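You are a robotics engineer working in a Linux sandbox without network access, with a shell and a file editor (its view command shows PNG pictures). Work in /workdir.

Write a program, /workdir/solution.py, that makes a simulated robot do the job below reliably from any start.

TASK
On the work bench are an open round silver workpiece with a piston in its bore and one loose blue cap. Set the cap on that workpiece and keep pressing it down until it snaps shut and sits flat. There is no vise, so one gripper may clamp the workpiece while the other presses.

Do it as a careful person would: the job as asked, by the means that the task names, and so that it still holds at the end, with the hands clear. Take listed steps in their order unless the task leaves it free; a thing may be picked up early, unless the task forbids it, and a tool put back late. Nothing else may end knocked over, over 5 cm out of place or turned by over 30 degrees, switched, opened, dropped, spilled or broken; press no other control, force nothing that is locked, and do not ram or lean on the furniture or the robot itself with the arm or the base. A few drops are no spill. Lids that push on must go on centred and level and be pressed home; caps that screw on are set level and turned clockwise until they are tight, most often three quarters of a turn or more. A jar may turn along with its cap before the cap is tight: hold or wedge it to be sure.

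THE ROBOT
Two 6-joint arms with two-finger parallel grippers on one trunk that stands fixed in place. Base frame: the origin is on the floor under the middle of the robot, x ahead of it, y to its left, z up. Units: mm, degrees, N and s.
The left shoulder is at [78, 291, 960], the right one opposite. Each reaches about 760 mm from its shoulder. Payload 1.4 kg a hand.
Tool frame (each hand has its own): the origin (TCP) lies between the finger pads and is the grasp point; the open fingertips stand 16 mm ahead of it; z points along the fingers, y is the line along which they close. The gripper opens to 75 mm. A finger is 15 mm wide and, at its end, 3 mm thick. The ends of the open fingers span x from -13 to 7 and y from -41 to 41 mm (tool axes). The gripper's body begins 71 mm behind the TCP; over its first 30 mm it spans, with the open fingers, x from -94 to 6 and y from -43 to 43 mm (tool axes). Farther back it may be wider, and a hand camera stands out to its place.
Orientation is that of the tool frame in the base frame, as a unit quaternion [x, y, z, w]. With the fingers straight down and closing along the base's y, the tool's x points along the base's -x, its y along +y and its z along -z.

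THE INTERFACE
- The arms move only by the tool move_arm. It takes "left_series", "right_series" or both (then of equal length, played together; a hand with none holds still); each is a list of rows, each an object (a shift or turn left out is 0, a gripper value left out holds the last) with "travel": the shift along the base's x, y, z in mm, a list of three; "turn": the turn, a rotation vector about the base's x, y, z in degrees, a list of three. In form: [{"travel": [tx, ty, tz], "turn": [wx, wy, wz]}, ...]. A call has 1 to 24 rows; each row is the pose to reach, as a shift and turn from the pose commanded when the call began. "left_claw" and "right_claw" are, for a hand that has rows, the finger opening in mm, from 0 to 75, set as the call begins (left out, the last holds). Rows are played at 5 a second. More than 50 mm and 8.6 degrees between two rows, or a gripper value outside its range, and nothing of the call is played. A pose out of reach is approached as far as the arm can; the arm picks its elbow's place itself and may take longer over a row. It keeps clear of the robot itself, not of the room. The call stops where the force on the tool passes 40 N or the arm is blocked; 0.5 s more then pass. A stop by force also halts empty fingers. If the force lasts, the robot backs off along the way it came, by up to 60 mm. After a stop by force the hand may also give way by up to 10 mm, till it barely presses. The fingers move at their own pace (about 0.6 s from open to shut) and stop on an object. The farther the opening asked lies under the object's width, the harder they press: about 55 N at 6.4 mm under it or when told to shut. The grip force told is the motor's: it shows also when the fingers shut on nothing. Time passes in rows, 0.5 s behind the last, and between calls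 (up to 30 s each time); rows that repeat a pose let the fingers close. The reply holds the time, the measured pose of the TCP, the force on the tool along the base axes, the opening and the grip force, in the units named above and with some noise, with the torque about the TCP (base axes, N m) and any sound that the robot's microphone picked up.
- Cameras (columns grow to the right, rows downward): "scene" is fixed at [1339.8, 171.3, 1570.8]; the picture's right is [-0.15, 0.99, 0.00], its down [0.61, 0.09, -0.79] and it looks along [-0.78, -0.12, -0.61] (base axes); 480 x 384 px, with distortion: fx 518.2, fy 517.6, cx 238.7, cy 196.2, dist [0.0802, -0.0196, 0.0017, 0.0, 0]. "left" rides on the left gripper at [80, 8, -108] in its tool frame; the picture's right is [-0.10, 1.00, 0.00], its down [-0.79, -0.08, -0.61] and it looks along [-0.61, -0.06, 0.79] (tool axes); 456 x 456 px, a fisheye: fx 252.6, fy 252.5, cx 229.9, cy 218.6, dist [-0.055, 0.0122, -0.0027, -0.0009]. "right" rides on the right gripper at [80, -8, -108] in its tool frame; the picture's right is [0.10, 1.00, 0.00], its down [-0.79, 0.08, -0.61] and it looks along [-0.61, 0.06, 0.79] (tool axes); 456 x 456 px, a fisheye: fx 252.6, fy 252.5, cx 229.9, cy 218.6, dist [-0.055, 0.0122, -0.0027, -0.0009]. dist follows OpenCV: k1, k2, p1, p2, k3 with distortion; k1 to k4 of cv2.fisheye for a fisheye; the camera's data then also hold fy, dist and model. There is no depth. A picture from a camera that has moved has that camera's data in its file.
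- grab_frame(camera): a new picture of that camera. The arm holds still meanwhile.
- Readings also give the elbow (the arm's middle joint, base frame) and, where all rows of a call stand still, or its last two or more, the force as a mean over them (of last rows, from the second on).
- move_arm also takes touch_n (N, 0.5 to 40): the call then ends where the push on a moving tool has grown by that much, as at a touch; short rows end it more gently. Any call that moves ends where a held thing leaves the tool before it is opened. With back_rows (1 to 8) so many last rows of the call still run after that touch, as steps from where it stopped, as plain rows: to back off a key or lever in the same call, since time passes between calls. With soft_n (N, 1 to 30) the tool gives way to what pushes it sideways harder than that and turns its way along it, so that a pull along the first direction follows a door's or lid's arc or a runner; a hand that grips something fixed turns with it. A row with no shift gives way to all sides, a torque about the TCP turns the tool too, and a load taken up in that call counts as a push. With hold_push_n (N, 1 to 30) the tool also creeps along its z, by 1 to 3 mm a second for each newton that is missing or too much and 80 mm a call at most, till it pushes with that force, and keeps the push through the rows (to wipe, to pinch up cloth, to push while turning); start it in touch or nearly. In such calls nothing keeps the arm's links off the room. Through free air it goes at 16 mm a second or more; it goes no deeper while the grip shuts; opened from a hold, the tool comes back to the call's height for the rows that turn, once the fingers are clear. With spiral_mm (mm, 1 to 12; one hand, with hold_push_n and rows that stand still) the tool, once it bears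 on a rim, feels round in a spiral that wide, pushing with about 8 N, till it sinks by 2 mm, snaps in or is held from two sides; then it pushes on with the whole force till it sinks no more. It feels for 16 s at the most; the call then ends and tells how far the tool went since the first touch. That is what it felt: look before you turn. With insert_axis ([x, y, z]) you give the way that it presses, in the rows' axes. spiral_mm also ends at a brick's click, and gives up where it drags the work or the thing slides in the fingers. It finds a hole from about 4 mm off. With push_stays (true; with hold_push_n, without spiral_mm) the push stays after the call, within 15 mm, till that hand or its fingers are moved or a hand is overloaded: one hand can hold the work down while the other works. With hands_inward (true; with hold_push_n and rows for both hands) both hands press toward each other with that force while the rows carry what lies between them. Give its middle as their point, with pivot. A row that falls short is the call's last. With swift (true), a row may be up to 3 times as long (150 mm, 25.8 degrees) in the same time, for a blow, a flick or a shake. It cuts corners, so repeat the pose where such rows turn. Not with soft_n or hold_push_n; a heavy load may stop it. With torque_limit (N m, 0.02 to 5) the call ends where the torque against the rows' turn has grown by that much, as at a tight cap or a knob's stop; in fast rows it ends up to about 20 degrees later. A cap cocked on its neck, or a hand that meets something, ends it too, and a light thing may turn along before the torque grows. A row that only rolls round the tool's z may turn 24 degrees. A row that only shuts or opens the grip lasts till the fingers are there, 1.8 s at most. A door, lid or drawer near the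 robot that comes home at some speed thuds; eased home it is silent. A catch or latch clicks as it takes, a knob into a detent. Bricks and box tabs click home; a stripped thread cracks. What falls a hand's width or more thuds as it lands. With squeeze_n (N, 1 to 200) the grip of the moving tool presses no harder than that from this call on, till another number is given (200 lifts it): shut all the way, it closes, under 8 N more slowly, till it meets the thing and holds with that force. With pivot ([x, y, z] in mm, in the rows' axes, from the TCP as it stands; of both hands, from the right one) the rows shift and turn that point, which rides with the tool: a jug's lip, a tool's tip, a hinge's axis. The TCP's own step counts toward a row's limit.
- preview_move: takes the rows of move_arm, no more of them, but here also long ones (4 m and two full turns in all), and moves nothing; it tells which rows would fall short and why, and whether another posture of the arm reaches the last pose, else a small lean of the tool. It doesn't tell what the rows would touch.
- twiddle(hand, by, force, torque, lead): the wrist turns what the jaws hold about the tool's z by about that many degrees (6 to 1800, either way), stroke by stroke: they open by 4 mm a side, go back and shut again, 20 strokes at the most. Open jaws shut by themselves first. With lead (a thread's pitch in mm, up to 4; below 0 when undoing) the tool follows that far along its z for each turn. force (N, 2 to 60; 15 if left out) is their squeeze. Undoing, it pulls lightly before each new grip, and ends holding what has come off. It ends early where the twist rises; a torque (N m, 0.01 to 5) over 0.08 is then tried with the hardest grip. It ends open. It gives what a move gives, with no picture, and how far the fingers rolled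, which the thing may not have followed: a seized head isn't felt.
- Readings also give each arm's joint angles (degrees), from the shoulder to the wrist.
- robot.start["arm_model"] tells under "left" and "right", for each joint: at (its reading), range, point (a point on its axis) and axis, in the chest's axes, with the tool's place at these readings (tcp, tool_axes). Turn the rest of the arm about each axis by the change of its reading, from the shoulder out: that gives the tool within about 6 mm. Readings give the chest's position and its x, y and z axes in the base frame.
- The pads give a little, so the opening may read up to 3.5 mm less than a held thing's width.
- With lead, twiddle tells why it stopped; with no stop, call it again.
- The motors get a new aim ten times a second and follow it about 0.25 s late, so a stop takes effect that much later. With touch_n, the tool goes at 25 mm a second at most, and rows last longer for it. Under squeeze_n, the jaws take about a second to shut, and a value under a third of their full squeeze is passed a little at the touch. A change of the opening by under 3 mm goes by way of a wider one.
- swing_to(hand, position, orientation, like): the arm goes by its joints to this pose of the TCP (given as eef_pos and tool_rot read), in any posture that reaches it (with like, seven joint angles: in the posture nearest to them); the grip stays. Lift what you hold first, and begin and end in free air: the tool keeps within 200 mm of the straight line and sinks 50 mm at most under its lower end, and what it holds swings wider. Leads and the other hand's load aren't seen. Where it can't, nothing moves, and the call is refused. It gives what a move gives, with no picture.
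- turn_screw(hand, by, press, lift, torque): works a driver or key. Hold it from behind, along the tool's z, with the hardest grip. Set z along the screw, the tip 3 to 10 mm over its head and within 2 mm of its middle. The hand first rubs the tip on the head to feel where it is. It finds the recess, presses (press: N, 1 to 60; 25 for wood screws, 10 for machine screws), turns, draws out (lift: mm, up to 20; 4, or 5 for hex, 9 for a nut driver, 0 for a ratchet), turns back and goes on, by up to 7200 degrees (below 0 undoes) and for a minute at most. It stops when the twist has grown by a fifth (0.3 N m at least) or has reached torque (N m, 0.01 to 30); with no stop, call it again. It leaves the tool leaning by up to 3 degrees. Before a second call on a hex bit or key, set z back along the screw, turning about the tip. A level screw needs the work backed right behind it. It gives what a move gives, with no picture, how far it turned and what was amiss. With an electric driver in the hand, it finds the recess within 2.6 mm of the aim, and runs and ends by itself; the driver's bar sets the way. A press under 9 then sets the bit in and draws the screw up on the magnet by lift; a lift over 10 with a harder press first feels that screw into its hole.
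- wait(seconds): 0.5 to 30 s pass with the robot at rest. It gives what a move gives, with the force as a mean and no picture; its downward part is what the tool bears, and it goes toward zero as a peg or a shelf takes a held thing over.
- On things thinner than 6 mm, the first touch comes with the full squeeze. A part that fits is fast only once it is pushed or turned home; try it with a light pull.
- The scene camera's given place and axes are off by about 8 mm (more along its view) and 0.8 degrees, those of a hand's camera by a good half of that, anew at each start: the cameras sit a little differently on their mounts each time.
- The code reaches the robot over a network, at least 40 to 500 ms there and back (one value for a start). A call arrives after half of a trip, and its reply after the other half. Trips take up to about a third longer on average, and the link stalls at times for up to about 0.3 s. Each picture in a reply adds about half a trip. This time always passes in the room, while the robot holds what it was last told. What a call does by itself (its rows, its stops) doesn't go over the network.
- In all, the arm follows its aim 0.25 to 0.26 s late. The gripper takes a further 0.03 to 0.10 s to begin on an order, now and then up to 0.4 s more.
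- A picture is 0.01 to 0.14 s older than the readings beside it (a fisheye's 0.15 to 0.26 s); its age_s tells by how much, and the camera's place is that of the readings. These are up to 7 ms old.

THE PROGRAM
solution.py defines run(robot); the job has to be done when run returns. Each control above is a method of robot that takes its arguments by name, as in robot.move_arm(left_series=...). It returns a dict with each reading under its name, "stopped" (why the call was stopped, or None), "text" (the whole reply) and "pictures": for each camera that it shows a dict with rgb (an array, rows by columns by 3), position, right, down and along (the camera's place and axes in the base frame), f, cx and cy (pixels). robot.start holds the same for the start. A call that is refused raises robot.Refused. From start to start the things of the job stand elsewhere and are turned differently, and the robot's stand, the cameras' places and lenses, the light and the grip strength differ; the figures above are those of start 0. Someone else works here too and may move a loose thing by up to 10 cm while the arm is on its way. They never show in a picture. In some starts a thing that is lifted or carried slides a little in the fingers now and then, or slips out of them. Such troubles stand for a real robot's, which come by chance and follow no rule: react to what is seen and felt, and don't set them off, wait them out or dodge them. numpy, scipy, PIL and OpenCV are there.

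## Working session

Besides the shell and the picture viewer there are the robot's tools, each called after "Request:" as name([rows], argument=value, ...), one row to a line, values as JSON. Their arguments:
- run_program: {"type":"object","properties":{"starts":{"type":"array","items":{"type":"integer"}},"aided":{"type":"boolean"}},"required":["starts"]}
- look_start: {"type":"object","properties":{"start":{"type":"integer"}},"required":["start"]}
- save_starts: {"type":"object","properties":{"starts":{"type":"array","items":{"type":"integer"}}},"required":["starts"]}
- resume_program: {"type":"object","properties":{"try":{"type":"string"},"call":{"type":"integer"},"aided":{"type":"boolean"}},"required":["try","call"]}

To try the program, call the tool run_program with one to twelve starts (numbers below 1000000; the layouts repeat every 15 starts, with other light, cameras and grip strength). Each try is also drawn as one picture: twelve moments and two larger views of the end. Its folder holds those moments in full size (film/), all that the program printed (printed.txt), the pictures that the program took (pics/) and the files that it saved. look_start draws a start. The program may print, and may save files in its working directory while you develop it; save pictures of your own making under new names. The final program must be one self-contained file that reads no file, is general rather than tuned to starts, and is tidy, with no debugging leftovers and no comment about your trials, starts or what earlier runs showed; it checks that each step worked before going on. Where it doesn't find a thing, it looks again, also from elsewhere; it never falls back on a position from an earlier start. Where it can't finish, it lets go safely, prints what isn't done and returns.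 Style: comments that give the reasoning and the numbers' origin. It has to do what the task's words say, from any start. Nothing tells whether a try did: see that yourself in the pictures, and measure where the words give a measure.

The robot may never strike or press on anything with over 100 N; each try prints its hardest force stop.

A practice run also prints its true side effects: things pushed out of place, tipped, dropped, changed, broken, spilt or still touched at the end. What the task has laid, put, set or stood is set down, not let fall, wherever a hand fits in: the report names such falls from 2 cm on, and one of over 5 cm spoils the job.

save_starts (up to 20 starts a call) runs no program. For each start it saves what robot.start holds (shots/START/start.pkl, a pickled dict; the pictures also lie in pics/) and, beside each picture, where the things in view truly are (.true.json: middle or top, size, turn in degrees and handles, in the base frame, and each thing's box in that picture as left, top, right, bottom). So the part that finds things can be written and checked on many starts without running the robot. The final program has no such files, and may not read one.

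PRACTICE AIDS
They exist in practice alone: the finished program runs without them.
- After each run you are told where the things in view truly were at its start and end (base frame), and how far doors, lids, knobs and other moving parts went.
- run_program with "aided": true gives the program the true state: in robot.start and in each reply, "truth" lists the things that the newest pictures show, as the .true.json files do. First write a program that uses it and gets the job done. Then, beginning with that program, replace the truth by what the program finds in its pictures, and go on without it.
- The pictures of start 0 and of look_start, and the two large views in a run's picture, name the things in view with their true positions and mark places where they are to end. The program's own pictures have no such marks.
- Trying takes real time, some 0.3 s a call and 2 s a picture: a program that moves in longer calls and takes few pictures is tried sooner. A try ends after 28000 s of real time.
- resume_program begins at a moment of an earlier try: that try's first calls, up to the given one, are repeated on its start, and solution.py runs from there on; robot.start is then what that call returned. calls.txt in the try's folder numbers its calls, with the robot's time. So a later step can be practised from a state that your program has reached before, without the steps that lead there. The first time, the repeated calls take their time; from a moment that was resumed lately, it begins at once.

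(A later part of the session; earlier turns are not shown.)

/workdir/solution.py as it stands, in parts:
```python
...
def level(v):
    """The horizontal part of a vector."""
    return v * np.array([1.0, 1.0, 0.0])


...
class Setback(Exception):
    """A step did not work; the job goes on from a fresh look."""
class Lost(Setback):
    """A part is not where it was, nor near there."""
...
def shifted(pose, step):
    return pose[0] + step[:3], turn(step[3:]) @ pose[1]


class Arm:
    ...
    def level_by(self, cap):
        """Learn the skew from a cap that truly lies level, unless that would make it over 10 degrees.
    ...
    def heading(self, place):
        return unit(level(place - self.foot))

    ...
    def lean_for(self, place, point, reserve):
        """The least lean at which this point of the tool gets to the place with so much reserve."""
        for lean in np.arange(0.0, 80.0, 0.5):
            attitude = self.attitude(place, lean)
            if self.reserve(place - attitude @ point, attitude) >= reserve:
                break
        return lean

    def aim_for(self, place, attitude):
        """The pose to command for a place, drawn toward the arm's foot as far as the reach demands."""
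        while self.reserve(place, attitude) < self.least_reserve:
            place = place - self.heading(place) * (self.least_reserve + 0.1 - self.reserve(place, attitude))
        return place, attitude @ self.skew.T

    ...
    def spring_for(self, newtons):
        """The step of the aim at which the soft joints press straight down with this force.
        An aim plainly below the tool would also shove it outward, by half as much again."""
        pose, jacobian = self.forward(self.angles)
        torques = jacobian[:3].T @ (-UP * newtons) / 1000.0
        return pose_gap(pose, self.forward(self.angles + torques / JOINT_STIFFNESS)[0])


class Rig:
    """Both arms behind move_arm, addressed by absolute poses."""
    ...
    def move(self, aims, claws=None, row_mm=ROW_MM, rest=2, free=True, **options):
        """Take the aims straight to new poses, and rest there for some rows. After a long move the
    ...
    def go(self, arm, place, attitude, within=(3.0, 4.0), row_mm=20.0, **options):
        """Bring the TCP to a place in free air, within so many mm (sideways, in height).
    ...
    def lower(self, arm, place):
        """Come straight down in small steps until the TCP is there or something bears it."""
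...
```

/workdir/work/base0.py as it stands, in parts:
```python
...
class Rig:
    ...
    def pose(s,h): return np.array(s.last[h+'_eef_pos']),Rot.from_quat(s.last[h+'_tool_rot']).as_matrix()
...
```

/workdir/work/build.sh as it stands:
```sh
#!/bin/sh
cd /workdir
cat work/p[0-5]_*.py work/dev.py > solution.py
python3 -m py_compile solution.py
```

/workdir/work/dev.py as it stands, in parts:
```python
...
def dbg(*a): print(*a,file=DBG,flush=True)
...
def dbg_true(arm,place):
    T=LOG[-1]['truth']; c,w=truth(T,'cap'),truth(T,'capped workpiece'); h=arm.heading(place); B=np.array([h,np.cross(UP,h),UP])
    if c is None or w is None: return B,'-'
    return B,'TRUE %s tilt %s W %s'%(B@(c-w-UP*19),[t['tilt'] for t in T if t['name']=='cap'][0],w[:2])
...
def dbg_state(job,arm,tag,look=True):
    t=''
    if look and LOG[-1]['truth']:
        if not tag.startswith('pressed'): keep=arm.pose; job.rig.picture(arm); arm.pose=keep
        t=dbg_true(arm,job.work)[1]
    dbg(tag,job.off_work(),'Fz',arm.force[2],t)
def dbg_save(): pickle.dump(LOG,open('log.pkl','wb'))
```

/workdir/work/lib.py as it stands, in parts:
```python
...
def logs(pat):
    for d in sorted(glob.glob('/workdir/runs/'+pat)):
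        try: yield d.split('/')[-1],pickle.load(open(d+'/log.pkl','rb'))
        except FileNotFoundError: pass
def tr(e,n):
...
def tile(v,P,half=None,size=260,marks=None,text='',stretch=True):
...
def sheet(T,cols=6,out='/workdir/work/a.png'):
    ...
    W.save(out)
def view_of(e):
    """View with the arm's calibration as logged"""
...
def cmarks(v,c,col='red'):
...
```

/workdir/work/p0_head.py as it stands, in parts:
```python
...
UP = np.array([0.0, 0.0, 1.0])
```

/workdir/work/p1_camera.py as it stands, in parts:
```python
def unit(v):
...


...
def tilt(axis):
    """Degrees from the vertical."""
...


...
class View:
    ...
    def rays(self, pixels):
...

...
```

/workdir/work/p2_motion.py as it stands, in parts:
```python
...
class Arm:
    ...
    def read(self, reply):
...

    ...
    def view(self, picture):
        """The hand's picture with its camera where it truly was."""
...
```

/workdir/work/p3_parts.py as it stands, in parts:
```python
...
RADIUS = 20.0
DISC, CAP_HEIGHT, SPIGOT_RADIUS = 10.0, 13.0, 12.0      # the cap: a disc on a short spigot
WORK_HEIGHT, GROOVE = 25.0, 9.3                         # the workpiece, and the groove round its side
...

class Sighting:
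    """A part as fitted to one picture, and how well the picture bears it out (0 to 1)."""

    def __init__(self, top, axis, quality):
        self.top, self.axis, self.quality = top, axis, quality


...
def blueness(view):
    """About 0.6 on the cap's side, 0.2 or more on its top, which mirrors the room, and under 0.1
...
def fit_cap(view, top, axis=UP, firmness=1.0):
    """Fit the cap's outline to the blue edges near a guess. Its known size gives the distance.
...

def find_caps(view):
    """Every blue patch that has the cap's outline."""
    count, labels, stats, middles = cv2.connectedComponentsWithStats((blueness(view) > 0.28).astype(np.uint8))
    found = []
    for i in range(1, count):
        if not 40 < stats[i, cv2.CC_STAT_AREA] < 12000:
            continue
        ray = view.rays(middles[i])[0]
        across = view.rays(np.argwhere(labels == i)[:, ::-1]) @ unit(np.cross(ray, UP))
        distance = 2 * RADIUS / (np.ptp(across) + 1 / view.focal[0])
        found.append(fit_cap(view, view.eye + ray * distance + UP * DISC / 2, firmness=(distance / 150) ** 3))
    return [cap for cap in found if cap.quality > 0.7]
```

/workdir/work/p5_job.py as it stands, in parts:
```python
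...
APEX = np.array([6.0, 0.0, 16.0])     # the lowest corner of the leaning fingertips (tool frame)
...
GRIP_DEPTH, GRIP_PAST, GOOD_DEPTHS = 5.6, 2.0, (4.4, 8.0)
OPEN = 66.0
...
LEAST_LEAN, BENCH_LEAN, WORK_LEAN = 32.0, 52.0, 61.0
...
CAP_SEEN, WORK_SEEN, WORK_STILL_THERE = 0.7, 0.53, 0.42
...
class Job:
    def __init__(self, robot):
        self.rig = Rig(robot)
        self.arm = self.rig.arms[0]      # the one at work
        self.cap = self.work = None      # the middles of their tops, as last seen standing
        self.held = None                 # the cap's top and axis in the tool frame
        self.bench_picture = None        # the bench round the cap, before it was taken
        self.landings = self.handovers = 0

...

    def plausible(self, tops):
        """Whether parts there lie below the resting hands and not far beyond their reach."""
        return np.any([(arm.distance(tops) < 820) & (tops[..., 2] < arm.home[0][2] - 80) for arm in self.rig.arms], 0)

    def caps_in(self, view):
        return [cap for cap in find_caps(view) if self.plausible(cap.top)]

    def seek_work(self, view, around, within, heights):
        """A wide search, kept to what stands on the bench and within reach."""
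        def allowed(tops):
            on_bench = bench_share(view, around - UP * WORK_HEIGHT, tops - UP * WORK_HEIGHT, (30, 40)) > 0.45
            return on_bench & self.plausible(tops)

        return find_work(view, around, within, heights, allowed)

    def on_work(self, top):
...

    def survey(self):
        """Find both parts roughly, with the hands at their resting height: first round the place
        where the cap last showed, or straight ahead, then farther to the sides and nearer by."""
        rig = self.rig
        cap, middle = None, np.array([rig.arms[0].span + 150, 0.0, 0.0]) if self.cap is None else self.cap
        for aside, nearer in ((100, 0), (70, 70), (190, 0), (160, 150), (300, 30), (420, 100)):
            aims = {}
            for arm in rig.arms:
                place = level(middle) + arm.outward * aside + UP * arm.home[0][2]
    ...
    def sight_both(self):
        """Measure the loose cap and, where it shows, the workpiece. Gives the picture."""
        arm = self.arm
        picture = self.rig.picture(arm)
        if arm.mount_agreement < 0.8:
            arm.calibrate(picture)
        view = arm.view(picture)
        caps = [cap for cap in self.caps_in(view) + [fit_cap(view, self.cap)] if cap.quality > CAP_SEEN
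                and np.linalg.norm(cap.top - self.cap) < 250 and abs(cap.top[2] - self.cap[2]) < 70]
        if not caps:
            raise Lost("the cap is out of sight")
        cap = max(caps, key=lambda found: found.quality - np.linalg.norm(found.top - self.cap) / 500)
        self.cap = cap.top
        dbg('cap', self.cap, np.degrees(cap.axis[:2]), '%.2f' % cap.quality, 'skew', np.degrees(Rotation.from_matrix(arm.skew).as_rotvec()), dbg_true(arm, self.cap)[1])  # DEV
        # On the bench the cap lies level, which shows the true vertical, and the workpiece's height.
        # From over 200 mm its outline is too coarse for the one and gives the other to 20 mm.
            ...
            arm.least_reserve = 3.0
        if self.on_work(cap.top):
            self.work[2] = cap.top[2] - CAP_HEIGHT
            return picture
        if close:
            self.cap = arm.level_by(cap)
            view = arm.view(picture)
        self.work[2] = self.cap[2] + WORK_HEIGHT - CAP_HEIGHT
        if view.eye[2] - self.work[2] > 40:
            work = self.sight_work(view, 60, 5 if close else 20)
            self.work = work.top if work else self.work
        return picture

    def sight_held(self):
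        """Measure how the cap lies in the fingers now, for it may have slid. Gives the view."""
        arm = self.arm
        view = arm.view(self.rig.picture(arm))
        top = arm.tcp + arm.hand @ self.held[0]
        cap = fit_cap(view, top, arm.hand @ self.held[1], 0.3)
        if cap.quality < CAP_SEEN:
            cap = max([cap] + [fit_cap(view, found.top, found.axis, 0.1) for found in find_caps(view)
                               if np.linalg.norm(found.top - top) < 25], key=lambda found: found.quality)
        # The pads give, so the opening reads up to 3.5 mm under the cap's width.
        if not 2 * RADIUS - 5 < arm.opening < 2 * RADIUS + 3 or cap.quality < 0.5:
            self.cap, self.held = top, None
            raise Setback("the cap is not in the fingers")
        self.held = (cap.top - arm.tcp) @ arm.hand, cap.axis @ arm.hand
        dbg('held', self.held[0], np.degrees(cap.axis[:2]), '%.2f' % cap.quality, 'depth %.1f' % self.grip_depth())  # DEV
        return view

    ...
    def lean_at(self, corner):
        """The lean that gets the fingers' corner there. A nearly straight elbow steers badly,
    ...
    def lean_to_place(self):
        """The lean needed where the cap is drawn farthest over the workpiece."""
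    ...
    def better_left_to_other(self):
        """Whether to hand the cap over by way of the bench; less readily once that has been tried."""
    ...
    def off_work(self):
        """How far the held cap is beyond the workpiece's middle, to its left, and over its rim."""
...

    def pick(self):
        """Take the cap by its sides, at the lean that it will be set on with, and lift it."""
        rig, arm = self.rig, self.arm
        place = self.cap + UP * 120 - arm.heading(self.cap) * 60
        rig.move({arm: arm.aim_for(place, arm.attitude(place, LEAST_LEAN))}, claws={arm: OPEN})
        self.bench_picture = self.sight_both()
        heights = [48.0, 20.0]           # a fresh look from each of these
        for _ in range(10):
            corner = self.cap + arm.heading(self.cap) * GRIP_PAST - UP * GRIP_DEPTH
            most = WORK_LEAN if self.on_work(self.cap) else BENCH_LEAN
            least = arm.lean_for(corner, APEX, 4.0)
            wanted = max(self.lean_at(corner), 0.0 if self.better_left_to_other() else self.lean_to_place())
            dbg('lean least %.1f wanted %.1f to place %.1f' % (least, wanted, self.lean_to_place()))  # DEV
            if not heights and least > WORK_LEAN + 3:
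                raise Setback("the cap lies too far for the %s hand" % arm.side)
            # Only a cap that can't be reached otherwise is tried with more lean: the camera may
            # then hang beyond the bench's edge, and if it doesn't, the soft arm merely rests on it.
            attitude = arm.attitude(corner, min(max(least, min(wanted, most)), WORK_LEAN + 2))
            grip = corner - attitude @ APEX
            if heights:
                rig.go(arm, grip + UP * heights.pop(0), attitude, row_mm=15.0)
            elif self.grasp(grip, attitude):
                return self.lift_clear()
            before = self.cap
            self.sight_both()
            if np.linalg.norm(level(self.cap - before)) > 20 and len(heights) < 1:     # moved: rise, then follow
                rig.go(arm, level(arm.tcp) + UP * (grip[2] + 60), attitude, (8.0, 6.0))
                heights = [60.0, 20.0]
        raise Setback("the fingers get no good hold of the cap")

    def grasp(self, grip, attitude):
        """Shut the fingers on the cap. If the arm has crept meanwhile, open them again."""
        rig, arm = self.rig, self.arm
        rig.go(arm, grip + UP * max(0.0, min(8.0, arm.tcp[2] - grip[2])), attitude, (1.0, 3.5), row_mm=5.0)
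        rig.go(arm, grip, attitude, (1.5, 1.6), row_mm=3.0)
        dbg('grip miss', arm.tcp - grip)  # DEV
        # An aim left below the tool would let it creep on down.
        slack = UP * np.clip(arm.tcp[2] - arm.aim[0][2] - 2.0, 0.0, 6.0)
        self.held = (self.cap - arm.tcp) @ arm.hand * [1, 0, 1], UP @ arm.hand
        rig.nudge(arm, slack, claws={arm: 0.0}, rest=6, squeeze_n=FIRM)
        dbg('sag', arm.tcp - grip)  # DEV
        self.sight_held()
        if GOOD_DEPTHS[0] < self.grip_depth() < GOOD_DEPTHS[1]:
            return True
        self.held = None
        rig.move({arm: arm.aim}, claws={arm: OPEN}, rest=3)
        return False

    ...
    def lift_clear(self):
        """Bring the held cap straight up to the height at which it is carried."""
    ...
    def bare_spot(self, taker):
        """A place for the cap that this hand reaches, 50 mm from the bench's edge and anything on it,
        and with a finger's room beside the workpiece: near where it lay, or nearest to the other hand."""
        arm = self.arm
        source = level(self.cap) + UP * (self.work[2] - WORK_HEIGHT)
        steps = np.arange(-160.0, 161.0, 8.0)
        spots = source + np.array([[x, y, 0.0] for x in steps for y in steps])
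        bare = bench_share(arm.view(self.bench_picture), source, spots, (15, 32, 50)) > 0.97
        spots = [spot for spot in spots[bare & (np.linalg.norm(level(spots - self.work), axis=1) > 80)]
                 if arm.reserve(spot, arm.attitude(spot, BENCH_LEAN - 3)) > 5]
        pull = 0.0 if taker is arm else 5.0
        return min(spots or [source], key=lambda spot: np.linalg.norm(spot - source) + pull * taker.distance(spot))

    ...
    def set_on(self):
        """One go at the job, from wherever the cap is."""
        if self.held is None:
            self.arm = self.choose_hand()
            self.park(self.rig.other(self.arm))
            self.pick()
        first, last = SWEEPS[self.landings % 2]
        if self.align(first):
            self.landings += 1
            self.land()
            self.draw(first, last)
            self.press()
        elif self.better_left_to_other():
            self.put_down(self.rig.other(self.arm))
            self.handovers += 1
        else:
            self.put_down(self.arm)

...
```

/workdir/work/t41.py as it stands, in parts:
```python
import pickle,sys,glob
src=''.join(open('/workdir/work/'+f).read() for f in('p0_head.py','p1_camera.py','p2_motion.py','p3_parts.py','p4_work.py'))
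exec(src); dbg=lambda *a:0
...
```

View /workdir/runs/042_start55/film.png

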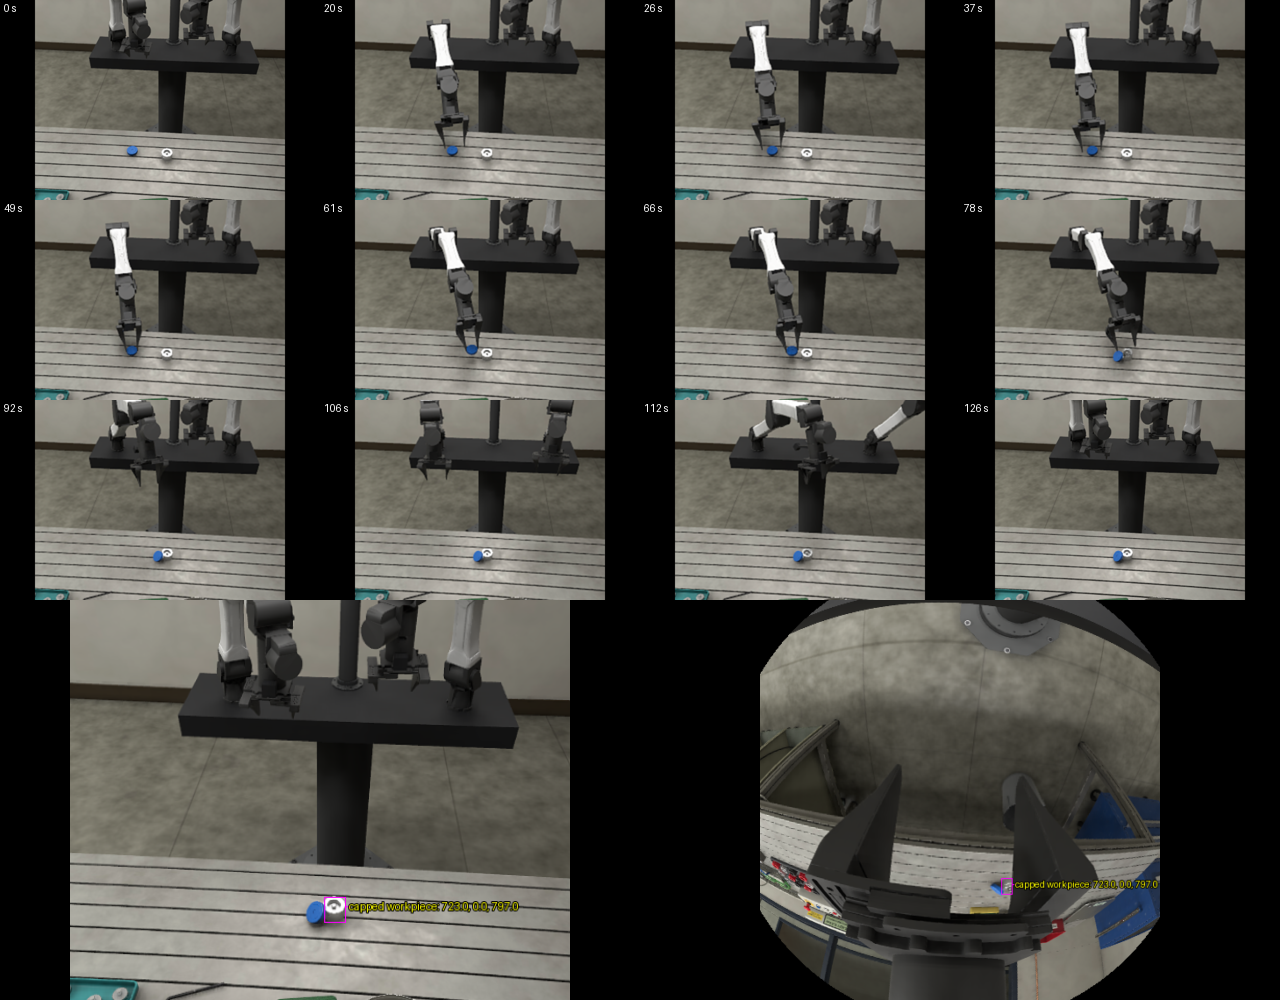

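```bash
cd /workdir; grep -n "" runs/042_start55/dbg.txt | sed -n '30,75p' | cut -c1-330; cat work/t26.py
```

```text
30:  t 41.9 r at [ 706.4 -136.4  813.7] err [ 1.2 -0.3  2.3] [ 0.2 -0.4 -0. ] F [-1.9 -0.1  0.4] w 66.6 q3 70
31:[pic 6] cap [ 714.  -133.7  803.5] [ 0.5 -0.1] 0.77 skew [-0.4  0.8  0.6] TRUE [ -45.1 -124.7  -25. ] tilt 0 W [723.   0.]
32:lean least 45.5 wanted 64.0 to place 64.0
33:  t 43.7 r at [ 706.4 -136.5  813.6] err [ 1.3 -0.5  4.6] [ 0.2 -0.4 -0. ] F [-2.5 -0.6  0.4] w 66.6 q3 70
34:  t 45.0 r at [ 706.3 -136.   813.4] err [ 1.6 -0.1  6.2] [ 0.3 -0.5 -0. ] F [ 0.2 -0.2  1.5] w 66.6 q3 70
35:  t 46.5 r at [ 706.4 -135.7  812.5] err [2.  0.2 8.4] [ 0.3 -0.7 -0. ] F [-1.2 -0.6  1.7] w 66.6 q3 70
36:grip miss [1.1 0.3 1.6]
37:  t 48.9 r at [ 704.3 -136.5  809.9] err [-0.1 -0.6 -0.2] [0.  0.1 0. ] F [-3.7 -1.4  0.2] w 38.7 q3 70
38:sag [-1.  -0.5 -1. ]
39:[pic 7] held [ 1.9  0.2 11.6] [-0.6 -0. ] 0.79 depth 5.7
40:  t 52.7 r at [ 699.2 -137.9  835.8] err [ -3.9  -1.1 -17. ] [-0.3  1.4  0. ] F [ 1.3 -0.5 -1.2] w 38.7 q3 70
41:  t 54.4 r at [ 701.3 -137.4  842.6] err [ -3.   -0.9 -16.2] [-0.3  1.6  0.1] F [ 3.7  1.  -2.3] w 38.7 q3 70
42:  t 56.1 r at [ 701.8 -137.3  848.5] err [ -3.   -1.  -16.3] [-0.3  1.5 -0. ] F [ 2.   0.2 -3.1] w 38.7 q3 70
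43:  t 57.4 r at [ 701.8 -137.7  850.3] err [ -3.4  -1.5 -17.2] [-0.3  1.9 -0. ] F [ 0.  -0.5 -2.6] w 38.7 q3 69
44:  t 60.7 r at [735.6 -57.5 859.5] err [ 1.9 -1.4  7. ] [ 0.3 -0.3 -0.2] F [-8.8 -3.8  0.7] w 38.7 q3 39
45:  t 62.2 r at [735.6 -57.3 859.3] err [ 2.5 -1.7 11.4] [ 0.4 -0.6 -0.2] F [ 0.6 -0.6  1.6] w 38.7 q3 39
46:  t 63.7 r at [733.1 -57.6 848.7] err [ 0.6 -2.3  6.7] [ 0.2 -0.3 -0.2] F [-5.2 -2.5  2. ] w 38.7 q3 40
47:  t 65.0 r at [733.1 -57.4 848.9] err [ 0.4 -2.6  4.4] [ 0.2 -0.2 -0.2] F [-7.7 -3.6  1. ] w 38.7 q3 40
48:  t 66.5 r at [734.  -57.  851.3] err [ 1.1 -2.6  3. ] [ 0.1 -0.1 -0.1] F [-7.8 -4.  -0.1] w 38.7 q3 40
49:[pic 8] held [ 2.   0.1 11.9] [-2.2 -0.3] 0.94 depth 5.5
50:work [724.1  -0.3 814.7] 0.51 (array([724.1,  -0.3, 814.7]), '0.51')
51:  t 72.3 r at [713.7  -7.4 851.7] err [ 1.8 -4.3  3.4] [ 0.1 -0.  -0.4] F [8.2 3.6 0.1] w 9.7 q3 40
52:!! stopped in row 9 (right hand): the held thing left the tool; the commanded pose is now the measured one ['stopped in row 9 (right hand): the held thing left the tool; the commanded pose is now the measured one']
53:!! setback stopped in row 9 (right hand): the held thing left the tool; the commanded pose is now the measured one
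54:  t 73.6 r at [713.8  -8.  851. ] err [ 0.1 -0.6 -0.7] [-0.   0.1  0. ] F [-5.3 -2.3  0. ] w 0.0 q3 40
55:[pic 9] !! setback the cap is not in the fingers
56:  t 75.5 r at [711.4  -9.6 843.3] err [ 1.1 -0.5 -2.3] [ 0.1 -0.2 -0.1] F [3.1 1.5 0. ] w 0.0 q3 41
57:  t 77.7 r at [709.7 -10.2 839.3] err [-0.6 -1.1 -6.3] [-0.2  0.5 -0. ] F [-0.5 -0.7 -0.6] w 65.9 q3 41
58:  t 81.3 r at [709.  -10.9 887.8] err [ -0.7  -0.7 -11.5] [-0.2  0.6 -0.1] F [-2.4 -1.1 -1.8] w 65.9 q3 34
59:  t 84.6 r at [581.  -68.4 960. ] err [ 1.1 -1.1 -4.5] [-0.  -0.  -0.1] F [-1.6 -0.3 -1. ] w 65.9 q3 29
60:[pic 10] !! setback the cap is out of sight
61:  t 86.5 r at [579.3 -69.8 953.4] err [ 0.3 -0.7 -4.3] [-0.2  0.4 -0. ] F [-1.4 -0.2 -0.2] w 65.9 q3 30
62:  t 88.2 r at [579.3 -69.8 953.5] err [ 0.3 -0.7 -4.2] [-0.2  0.4 -0. ] F [-0.7  0.9 -0.7] w 65.9 q3 30
63:  t 91.9 r at [ 551.5  -82.1 1003. ] err [  0.9   0.4 -10.5] [-0.3  0.7 -0. ] F [ 0.2 -0.4 -2.1] w 65.9 q3 29
64:  t 95.6 r at [ 558.8 -150.4  968.3] err [-1.   1.5  1.6] [-0.  -0.3  0.3] F [-5.4 -0.4 -1.5] w 75.2 q3 28
65:  t 95.6 l at [ 506.6  164.2 1017.2] err [0.7 1.8 1.6] [ 0.4 -0.7  0.3] F [-2.1  0.8 -0.5] w 75.1 q3 48
66:[pic 11] mount right [ 2.1 -2.8  9.4] 1.00
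67:[pic 12] mount left [ 4.6 -0.4  5.5] 0.94
68:  t 98.2 r at [ 550.8 -134.9  958.4] err [-0.2 -2.7 -8.3] [-0.5  1.  -0.3] F [4.5 1.1 1.8] w 75.2 q3 30
69:  t 98.2 l at [ 501.1  148.1 1017.5] err [1.2 3.8 1.9] [ 0.4 -0.5  0.5] F [-5.1  1.5 -3.1] w 75.1 q3 47
70:[pic 13] mount right [ 2.1 -2.8  9.4] 1.00
71:[pic 14] mount left [ 4.6 -0.4  5.5] 0.97
72:  t 102.4 r at [ 575.7 -218.   969.9] err [ 1.  -0.5  3.2] [ 0.1 -0.4 -0.1] F [-5.2 -1.  -0.4] w 75.2 q3 23
73:  t 102.4 l at [ 520.5  222.6 1017.5] err [0.6 1.9 1.9] [ 0.3 -0.5  0. ] F [1.4 0.4 0.3] w 75.1 q3 47
74:[pic 15] mount right [ 2.1 -2.8  9.4] 0.95
75:[pic 16] mount left [ 4.6 -0.4  5.5] 0.97
from lib import *
for name,L in logs(sys.argv[1]):
    T=[]
    for i in map(int,sys.argv[2].split(',')):
        e=L[i]; print(i,e['name'],e['tag'],'age',e['pic'].get('age_s'),'true cap',tr(e,'cap'),'eye',np.array(e['pic']['position']),'along',np.round(e['pic']['along'],2).tolist())
        v=View(e['pic']); im=Image.fromarray(e['pic']['rgb']); dr=ImageDraw.Draw(im)
        for n,c in(('cap','red'),('capped workpiece','lime')):
            if tr(e,n) is not None:
                u=v.project(tr(e,n)); dr.ellipse([u[0]-3,u[1]-3,u[0]+3,u[1]+3],outline=c)
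        im=im.rotate(180); ImageDraw.Draw(im).text((2,2),str(i),fill='yellow'); T.append(im.resize((456,456)))
    sheet(T,3)
```

```bash
cd /workdir/work; python3 t26.py 042_start55 7,8,9,10,11,12; python3 - <<'E'
from lib import *
# has the cap or workpiece ever been moved by someone before the first grasp?
n=0
for name,L in logs('0[23]*'):
    C=[tr(e,'cap') for e in L[:5] if 'truth' in e and tr(e,'cap') is not None]
    if len(C)>1:
        n+=1; d=np.linalg.norm(np.array(C)[:,:2]-C[0][:2],axis=1).max()
        if d>5 or C[0][0] not in (610,660,710): print(name,np.array(C).tolist())
print(n)
E
grep -n "left the tool" /workdir/runs/042_start55/calls.txt; sed -n 38,50p /workdir/runs/042_start55/calls.txt
```

```text
7 right grasp/sight_held age 0.206 true cap [ 710. -132.  792.] eye [ 576.4 -177.9  791. ] along [0.94, 0.3, 0.16]
8 right align/sight_held age 0.217 true cap [740. -53. 833.] eye [ 611.3 -110.1  828. ] along [0.9, 0.39, 0.19]
9 right recover/sight_held age 0.225 true cap [737. -31. 801.] eye [595.2 -69.7 828.5] along [0.87, 0.45, 0.19]
10 right pick/sight_both age 0.205 true cap [737. -31. 801.] eye [ 469.1 -127.6 1008.4] along [0.83, 0.44, -0.34]
11 right recover/survey age 0.212 true cap [737. -31. 801.] eye [ 450.  -192.3 1036.9] along [0.81, 0.31, -0.5]
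12 left recover/survey age 0.178 true cap [737. -31. 801.] eye [ 398.3  203.6 1086.1] along [0.81, -0.3, -0.5]
030_start25 [[715.0, -3.0, 824.0], [715.0, -3.0, 824.0], [721.0, 0.0, 821.0], [720.0, 0.0, 818.0], [722.0, 0.0, 817.0]]
33
38 66.6 s grab_frame
39 72.3 s move_arm
40 73.6 s move_arm
41 73.8 s grab_frame
42 75.5 s move_arm
43 77.7 s move_arm
44 81.3 s move_arm
45 84.6 s move_arm
46 84.8 s grab_frame
47 86.5 s move_arm
48 88.2 s move_arm
49 91.9 s move_arm
50 95.6 s move_arm
```

View /workdir/work/a.png

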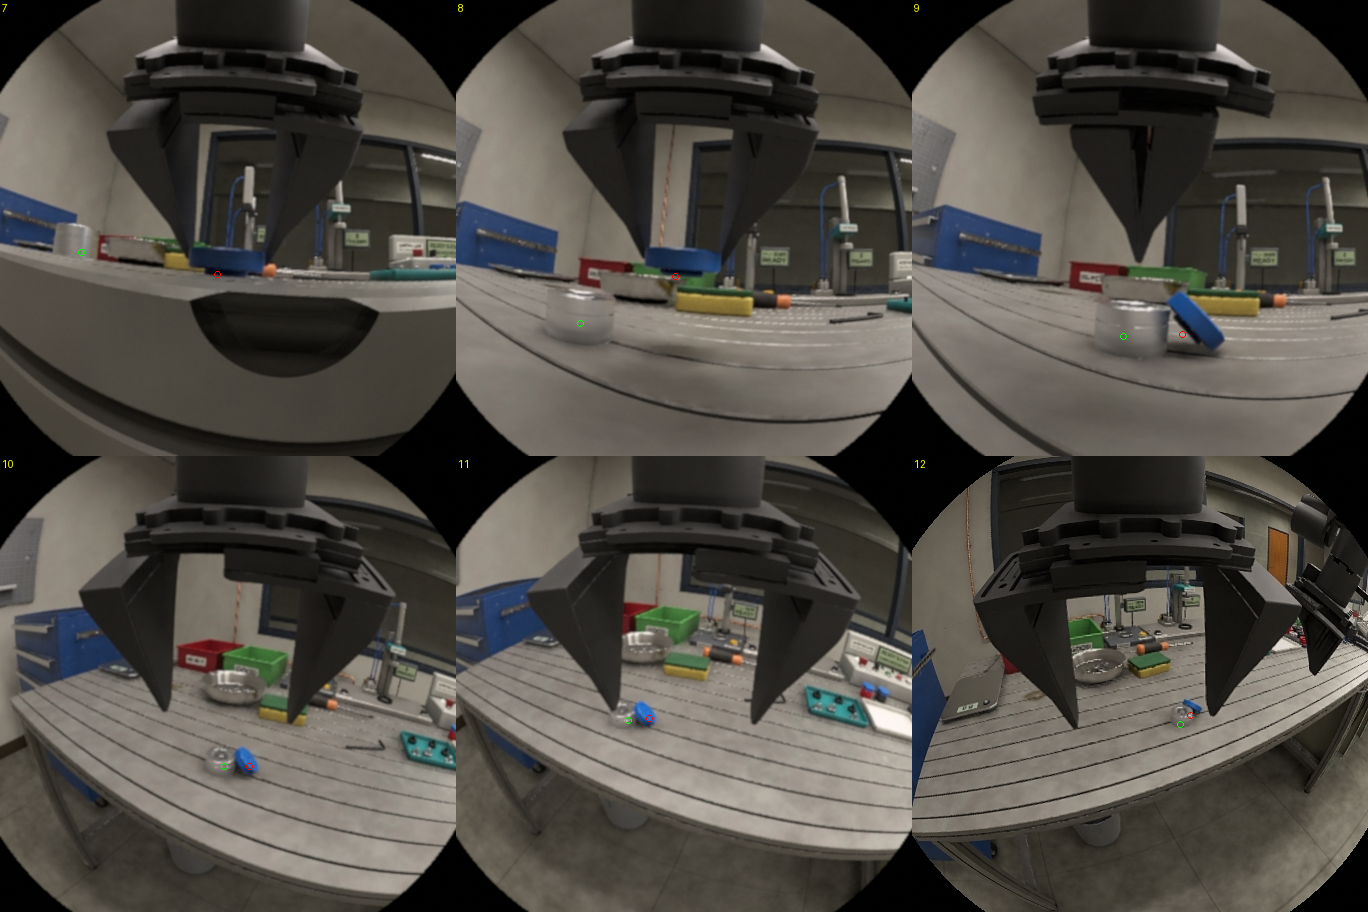

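Request:
save_starts(starts=[55])

```text
shots/55: start.pkl, pics/000_scene.true.json, pics/000_right.true.json, pics/000_left.true.json
```

```bash
cd /workdir/work; python3 - <<'E'
s=open('p3_parts.py').read()
old=s[s.index("def find_caps(view):"):]
new='''def find_caps(view, axes=(UP,)):
    """Every blue patch that has the cap's outline, with its axis near one of those given."""
    count, labels, stats, middles = cv2.connectedComponentsWithStats((blueness(view) > 0.28).astype(np.uint8))
    found = []
    for i in range(1, count):
        if not 40 < stats[i, cv2.CC_STAT_AREA] < 12000:
            continue
        ray = view.rays(middles[i])[0]
        side = unit(np.cross(ray, UP))
        spread = view.rays(np.argwhere(labels == i)[:, ::-1]) @ np.column_stack([side, np.cross(ray, side)])
        distance = 2 * RADIUS / (np.ptp(spread, axis=0).max() + 1 / view.focal[0])
        firmness = (distance / 150) ** 3 if len(axes) == 1 else 0.05
        fits = [fit_cap(view, view.eye + ray * distance + axis * DISC / 2, axis, firmness) for axis in axes]
        found.append(max(fits, key=lambda cap: cap.quality))
    return [cap for cap in found if cap.quality > 0.7]
'''
s=s.replace(old,new)
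s=s.replace('''class Sighting:''','''# Ways in which a fallen cap may lean: 40 and 70 degrees from the vertical, all round.
TIPPED = [np.array([np.sin(tip) * np.cos(way), np.sin(tip) * np.sin(way), np.cos(tip)])
          for tip in np.radians([40, 70]) for way in np.radians(np.arange(0, 360, 45))]


class Sighting:''').replace("corners\n\n\n# Ways","corners\n# Ways")
open('p3_parts.py','w').write(s)
E
cat > t42.py <<'E'
from lib import *
for name,L in logs(sys.argv[1]):
    T=[]
    for i in map(int,sys.argv[2].split(',')):
        e=L[i]; v=view_of(e); t=time.time(); C=tr(e,'cap')
        for axes in ((UP,),TIPPED):
            caps=find_caps(v,axes)
            print(i,len(axes),'true',C,[(c.top-c.axis*6.5,int(tilt(c.axis)),round(float(c.quality),2)) for c in caps],'%.1fs'%(time.time()-t))
        near=[c for c in caps if np.linalg.norm(c.top-C)<100]
        T.append(tile(v,C,marks=[cmarks(v,c) for c in near],text=str(i)))
    sheet(T)
E
python3 t42.py 042_start55 2,3,9,10,11,12
```

```text
2 1 true [ 710. -130.  791.] [(array([ 731.5, -122.2,  784.6]), 11, 0.94), (array([1157.2, -591.4,  794.8]), 0, 1.0), (array([1154.4, -529. ,  794.6]), 0, 1.0)] 0.2s
2 16 true [ 710. -130.  791.] [(array([606.8, 108.7, 717.4]), 106, 0.84), (array([ 728.7, -123. ,  785.2]), 55, 0.98), (array([1166.3, -597.1,  792.2]), 23, 1.0), (array([1168.5, -536.5,  790.8]), 25, 1.0), (array([1300.4,   37.1,  892.6]), 89, 0.83)] 3.7s
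3 1 true [ 710. -130.  791.] [(array([ 716.4, -135.4,  795.5]), 1, 1.0), (array([ 792.3, -267.9,  816.3]), 3, 0.74)] 0.1s
3 16 true [ 710. -130.  791.] [(array([ 716.4, -135.4,  795.5]), 1, 1.0)] 1.3s
9 1 true [737. -31. 801.] [(array([1338.8, -278.8,  990.2]), 0, 0.71)] 0.1s
9 16 true [737. -31. 801.] [(array([744.6, -31.3, 807.2]), 43, 0.72), (array([1309.6, -268.6,  986.6]), 129, 0.84)] 1.4s
10 1 true [737. -31. 801.] [] 0.1s
10 16 true [737. -31. 801.] [(array([577.8, 136.3, 773.7]), 56, 0.85), (array([766.6,  -9.9, 781.5]), 43, 1.0)] 1.8s
11 1 true [737. -31. 801.] [(array([1176.1, -602. ,  764.6]), 0, 1.0), (array([1169.7, -535.9,  766. ]), 0, 1.0), (array([1508.6,   86.7,  902.9]), 0, 0.82)] 0.2s
11 16 true [737. -31. 801.] [(array([544.9,  42.8, 839.3]), 59, 0.88), (array([748.7, -13.2, 792.6]), 81, 1.0), (array([1167.1, -596.9,  767.7]), 33, 1.0), (array([1166. , -534.2,  767.1]), 35, 1.0), (array([1637.4,  119.5,  890.1]), 142, 1.0)] 3.2s
12 1 true [737. -31. 801.] [(array([1150.6, -239.8,  997.3]), 0, 0.88)] 0.2s
12 16 true [737. -31. 801.] [(array([700.4, 491.6, 592.8]), 69, 0.71), (array([562.3, 455.5, 817.6]), 67, 0.8), (array([804.2, -74.7, 770.4]), 35, 0.98), (array([1219.1, -283.8,  990.7]), 8, 0.96)] 2.9s
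```

View /workdir/work/a.png

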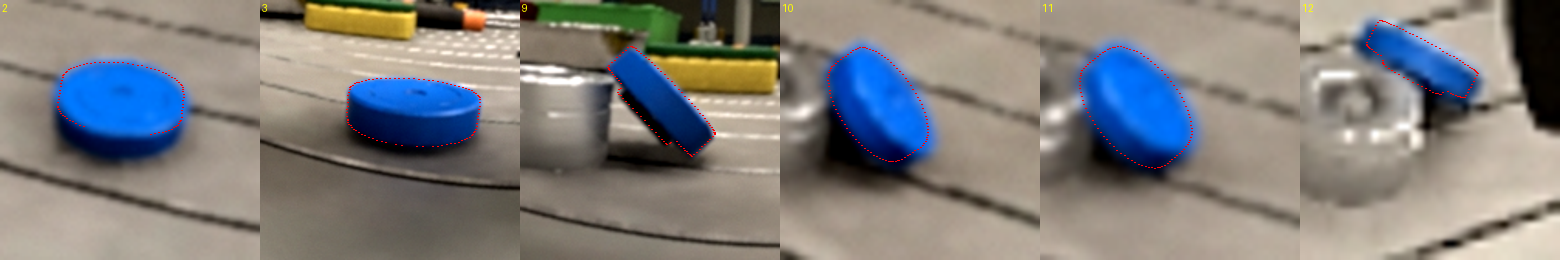

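```bash
cd /workdir/work; python3 - <<'E'
s=open('p3_parts.py').read()
s=s.replace("    return [cap for cap in found if cap.quality > 0.7]\n","    return [cap for cap in found if cap.quality > 0.5]\n")
open('p3_parts.py','w').write(s)

s=open('p5_job.py').read()
s=s.replace("""        self.held = None                 # the cap's top and axis in the tool frame
""","""        self.tipped = False              # whether the loose cap leans on something
        self.held = None                 # the cap's top and axis in the tool frame
""")
old=s[s.index("    def plausible(self, tops):"):s.index("    def seek_work(")]
new='''    def plausible(self, tops):
        """Whether parts there lie below the resting hands, and not far beyond the arms' 760 mm."""
        return np.any([(np.linalg.norm(tops - arm.foot, axis=-1) < 830) & (tops[..., 2] < arm.home[0][2] - 80)
                       for arm in self.rig.arms], 0)

    def caps_in(self, view):
        """The caps that seem to lie flat. If none does, those that lean near its last place."""
        caps = find_caps(view) + ([] if self.cap is None else [fit_cap(view, self.cap)])
        caps = [cap for cap in caps if cap.quality > CAP_SEEN and self.plausible(cap.top)]
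        if self.cap is None:
            return caps
        return ([cap for cap in caps if abs(cap.top[2] - self.cap[2]) < 70]
                or [cap for cap in find_caps(view, TIPPED) if np.linalg.norm(cap.top - self.cap) < 110])

'''
s=s.replace(old,new)
old=s[s.index("        caps = [cap for cap in self.caps_in(view) + [fit_cap"):s.index("        if view.eye[2] - self.work[2] > 40:")]
new='''        caps = [cap for cap in self.caps_in(view) if np.linalg.norm(cap.top - self.cap) < 250]
        if not caps:
            raise Lost("the cap is out of sight")
        cap = max(caps, key=lambda found: found.quality - np.linalg.norm(found.top - self.cap) / 500)
        self.cap, self.tipped = cap.top, tilt(cap.axis) > 22
        dbg('cap', self.cap, np.degrees(cap.axis[:2]), '%.2f' % cap.quality, 'skew', np.degrees(Rotation.from_matrix(arm.skew).as_rotvec()), dbg_true(arm, self.cap)[1])  # DEV
        # On the bench the cap lies level, which shows the true vertical, and the workpiece's height.
        # From over 200 mm its outline is too coarse for the one and gives the other to 20 mm.
        close = np.linalg.norm(cap.top - view.eye) < 200
        if close:
            arm.least_reserve = 3.0
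        if self.tipped:
            return picture
        if self.on_work(cap.top):
            self.work[2] = cap.top[2] - CAP_HEIGHT
            return picture
        if close:
            self.cap = arm.level_by(cap)
            view = arm.view(picture)
        self.work[2] = self.cap[2] + WORK_HEIGHT - CAP_HEIGHT
'''
s=s.replace(old,new)
s=s.replace('''    def survey(self):''','''    def crowded(self, tops):
        """Whether the workpiece would be in the way of the open fingers, or of the camera that
        hangs 135 mm behind them, with the cap lying there."""
        ahead, way = self.arm.heading(tops), self.work - tops
        along, aside = (way * ahead).sum(-1), (way * np.cross(UP, ahead)).sum(-1)
        return (along > -180) & (along < 28) & (np.abs(aside) < 62)

    def survey(self):''')
old=s[s.index("    def pick(self):"):s.index("    def grasp(")]
new='''    def pick(self):
        """Take the cap by its sides, at the lean that it will be set on with, and lift it.
        Where it lies so that it can't be taken, draw it clear instead."""
        rig, arm = self.rig, self.arm
        place = self.cap + UP * 120 - arm.heading(self.cap) * 60
        rig.move({arm: arm.aim_for(place, arm.attitude(place, LEAST_LEAN))}, claws={arm: OPEN})
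        self.bench_picture = self.sight_both()
        heights = [48.0, 20.0]           # a fresh look from each of these
        for _ in range(10):
            corner = self.cap + arm.heading(self.cap) * GRIP_PAST - UP * GRIP_DEPTH
            most = WORK_LEAN if self.on_work(self.cap) else BENCH_LEAN
            least = arm.lean_for(corner, APEX, 4.0)
            wanted = max(self.lean_at(corner), 0.0 if self.better_left_to_other() else self.lean_to_place())
            dbg('lean least %.1f wanted %.1f to place %.1f' % (least, wanted, self.lean_to_place()))  # DEV
            if len(heights) < 2 and (self.tipped or not self.on_work(self.cap)
                                     and (self.crowded(self.cap) or least > most + 3)):
                return self.drag()
            attitude = arm.attitude(corner, min(max(least, min(wanted, most)), most + 2))
            grip = corner - attitude @ APEX
            if heights:
                rig.go(arm, grip + UP * heights.pop(0), attitude, row_mm=15.0)
            elif self.grasp(grip, attitude):
                return self.lift_clear()
            before = self.cap
            self.sight_both()
            if np.linalg.norm(level(self.cap - before)) > 20 and len(heights) < 1:     # moved: rise, then follow
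                rig.go(arm, level(arm.tcp) + UP * (grip[2] + 60), attitude, (8.0, 6.0))
                heights = [60.0, 20.0]
        raise Setback("the fingers get no good hold of the cap")

    def drag(self):
        """Put the shut fingertips on the cap and draw it over the bench, toward a bare spot within
        reach. A cap that leans on the workpiece comes down flat."""
        rig, arm = self.rig, self.arm
        way = level(self.bare_spot(arm) - self.cap)
        touch = self.cap - arm.heading(self.cap) * 5.0
        attitude = arm.attitude(touch, min(self.lean_at(touch), WORK_LEAN))
        over = touch - attitude @ APEX
        dbg('drag', way, 'lean', self.lean_at(touch))  # DEV
        rig.go(arm, over + UP * 25.0, attitude, row_mm=8.0, claws={arm: 0.0})
        flat = over + UP * (self.work[2] - WORK_HEIGHT + CAP_HEIGHT - touch[2])
        rig.lower(arm, flat - UP * 4.0)
        dbg_state(self, arm, 'touch %s' % (arm.tcp - flat))  # DEV
        rig.move({arm: shifted((flat, arm.pose[1]), arm.spring_for(4.0))}, row_mm=5.0, free=False)
        dbg_state(self, arm, 'borne %s' % (arm.tcp - flat))  # DEV
        way = unit(way) * min(np.linalg.norm(way), 50.0)
        rig.move({arm: (arm.aim[0] + way, arm.aim[1])}, row_mm=4.0, free=False)
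        dbg_state(self, arm, 'dragged %s' % (arm.tcp - flat))  # DEV
        self.cap = self.cap + way
        rig.move({arm: arm.aim_for(arm.tcp + UP * 60, attitude)}, row_mm=10.0)

'''
s=s.replace(old,new)
s=s.replace("""            self.pick()
        first, last""","""            self.pick()
            if self.held is None:
                return
        first, last""")
s=s.replace("""        spots = [spot for spot in spots[bare & (np.linalg.norm(level(spots - self.work), axis=1) > 80)]
                 if""","""        spots = [spot for spot in spots[bare & (np.linalg.norm(level(spots - self.work), axis=1) > 80)]
                 if not self.crowded(spot) and""")
s=s.replace("""        if not 2 * RADIUS - 5 < arm.opening""","""        if not 2 * RADIUS - 5 < arm.opening""")
open('p5_job.py','w').write(s)
s=open('dev.py').read()
s=s.replace("dbg(tag,job.off_work(),'Fz'","dbg(tag,job.off_work() if job.held else '','Fz'")
open('dev.py','w').write(s)
E
cat > x8.py <<'E'

# practice harness: let the cap fall once, somewhere on its way onto the workpiece
_swing = Rig.swing
def swing_and_drop(self, arm, place):
    if getattr(self, 'dropped', False): return _swing(self, arm, place)
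    self.dropped = True
    rng = np.random.default_rng(int(abs(self.robot.start['left_eef_pos'][0]) * 10) + SEED)
    off = rng.uniform(*DROP_RANGE)
    way = level(arm.tcp - place); side = np.cross(UP, arm.heading(place))
    _swing(self, arm, place + side * np.sign(way @ side) * off)
    dbg('DROP at', off, level(arm.tcp - place))
    self.move({arm: arm.aim}, claws={arm: 50.0}, rest=3); self.move({arm: arm.aim}, claws={arm: 0.0}, rest=3)
    raise Setback('dropped')
Rig.swing = swing_and_drop
E
sh build.sh; (echo "SEED=0; DROP_RANGE=(24,48)"; cat x8.py) >> ../solution.py
```

```text
(no output)
```

Request:
run_program(starts=[55,48,53,54], aided=true)

```text
start 55: the program ran to its end; ended at 491 s after 279 calls; force stops 0; side effects: capped silver/cap tipped; picture: runs/044_start55/film.png
truly, at the start (base frame, mm): capped workpiece middle [723.0, 0.0, 797.0], turned -90.0 degrees; cap middle [710.0, -130.0, 791.0], turned -90.0 degrees
truly, at the end (base frame, mm): capped workpiece middle [733.0, 4.0, 797.0], turned -89.0 degrees; cap middle [650.0, -82.0, 791.0], turned 68.0 degrees
Not done: the cap could not be brought to the workpiece.

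start 48: the program ran to its end; ended at 495 s after 323 calls; force stops 0; side effects: capped silver/cap tipped; picture: runs/044_start48/film.png
truly, at the start (base frame, mm): capped workpiece middle [573.0, 50.0, 797.0], turned -90.0 degrees; fitted piston middle [573.0, 50.0, 800.0], turned -170.0 degrees; cap middle [610.0, -80.0, 791.0], turned -90.0 degrees
truly, at the end (base frame, mm): capped workpiece middle [573.0, 50.0, 797.0], turned -90.0 degrees; cap middle [577.0, -78.0, 791.0], turned -178.0 degrees; fitted piston middle [573.0, 50.0, 800.0], turned -170.0 degrees
truly, parts that move: measure button slides from 0 (shut) to 4 (open) mm: -0 at the start, -0 to -0 on the way, -0 at the end; left press button slides from 0 (shut) to 4 (open) mm: -0 at the start, -0 to -0 on the way, -0 at the end
Not done: the cap has missed the bore.

start 53: the program ran to its end; ended at 392 s after 247 calls; force stops 0; side effects: none; picture: runs/044_start53/film.png
truly, at the start (base frame, mm): capped workpiece middle [603.0, 50.0, 797.0], turned -90.0 degrees; fitted piston middle [603.0, 50.0, 800.0], turned -170.0 degrees; cap middle [660.0, -80.0, 791.0], turned -90.0 degrees
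truly, at the end (base frame, mm): capped workpiece middle [602.0, 53.0, 797.0], turned -90.0 degrees; fitted piston middle [602.0, 53.0, 800.0], turned -170.0 degrees; cap middle [623.0, 7.0, 791.0], turned -51.0 degrees
truly, parts that move: kitchen scale tare button slides from 0 (shut) to 2 (open) mm: -0 at the start, -0 to -0 on the way, -0 at the end
Not done: the cap could not be brought to the workpiece.

start 54: the program ran to its end; ended at 339 s after 177 calls; force stops 1, the hardest at 40 N; side effects: none; picture: runs/044_start54/film.png
truly, at the start (base frame, mm): capped workpiece middle [617.0, 0.0, 797.0], turned -90.0 degrees; cap middle [660.0, -130.0, 791.0], turned -90.0 degrees; fitted piston middle [617.0, 0.0, 800.0], turned -170.0 degrees
truly, at the end (base frame, mm): capped workpiece middle [623.0, 34.0, 797.0], turned -109.0 degrees; cap middle [623.0, 34.0, 813.0], turned -74.0 degrees; fitted piston middle [623.0, 34.0, 800.0], turned 173.0 degrees
truly, parts that move: kitchen scale tare button slides from 0 (shut) to 2 (open) mm: -0 at the start, -0 to -0 on the way, -0 at the end
Done: the cap has snapped shut and sits flat.
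```

```bash
cd /workdir; for d in runs/043*; do echo == $d; grep -v '^  t' $d/dbg.txt | sed -n '/DROP\|left the tool/,$p' | grep -v "draw\|held \[\|^work" | cut -c1-170 | head -40; done
```

```text
== runs/043*grep: runs/043*/dbg.txt: No such file or directory
```

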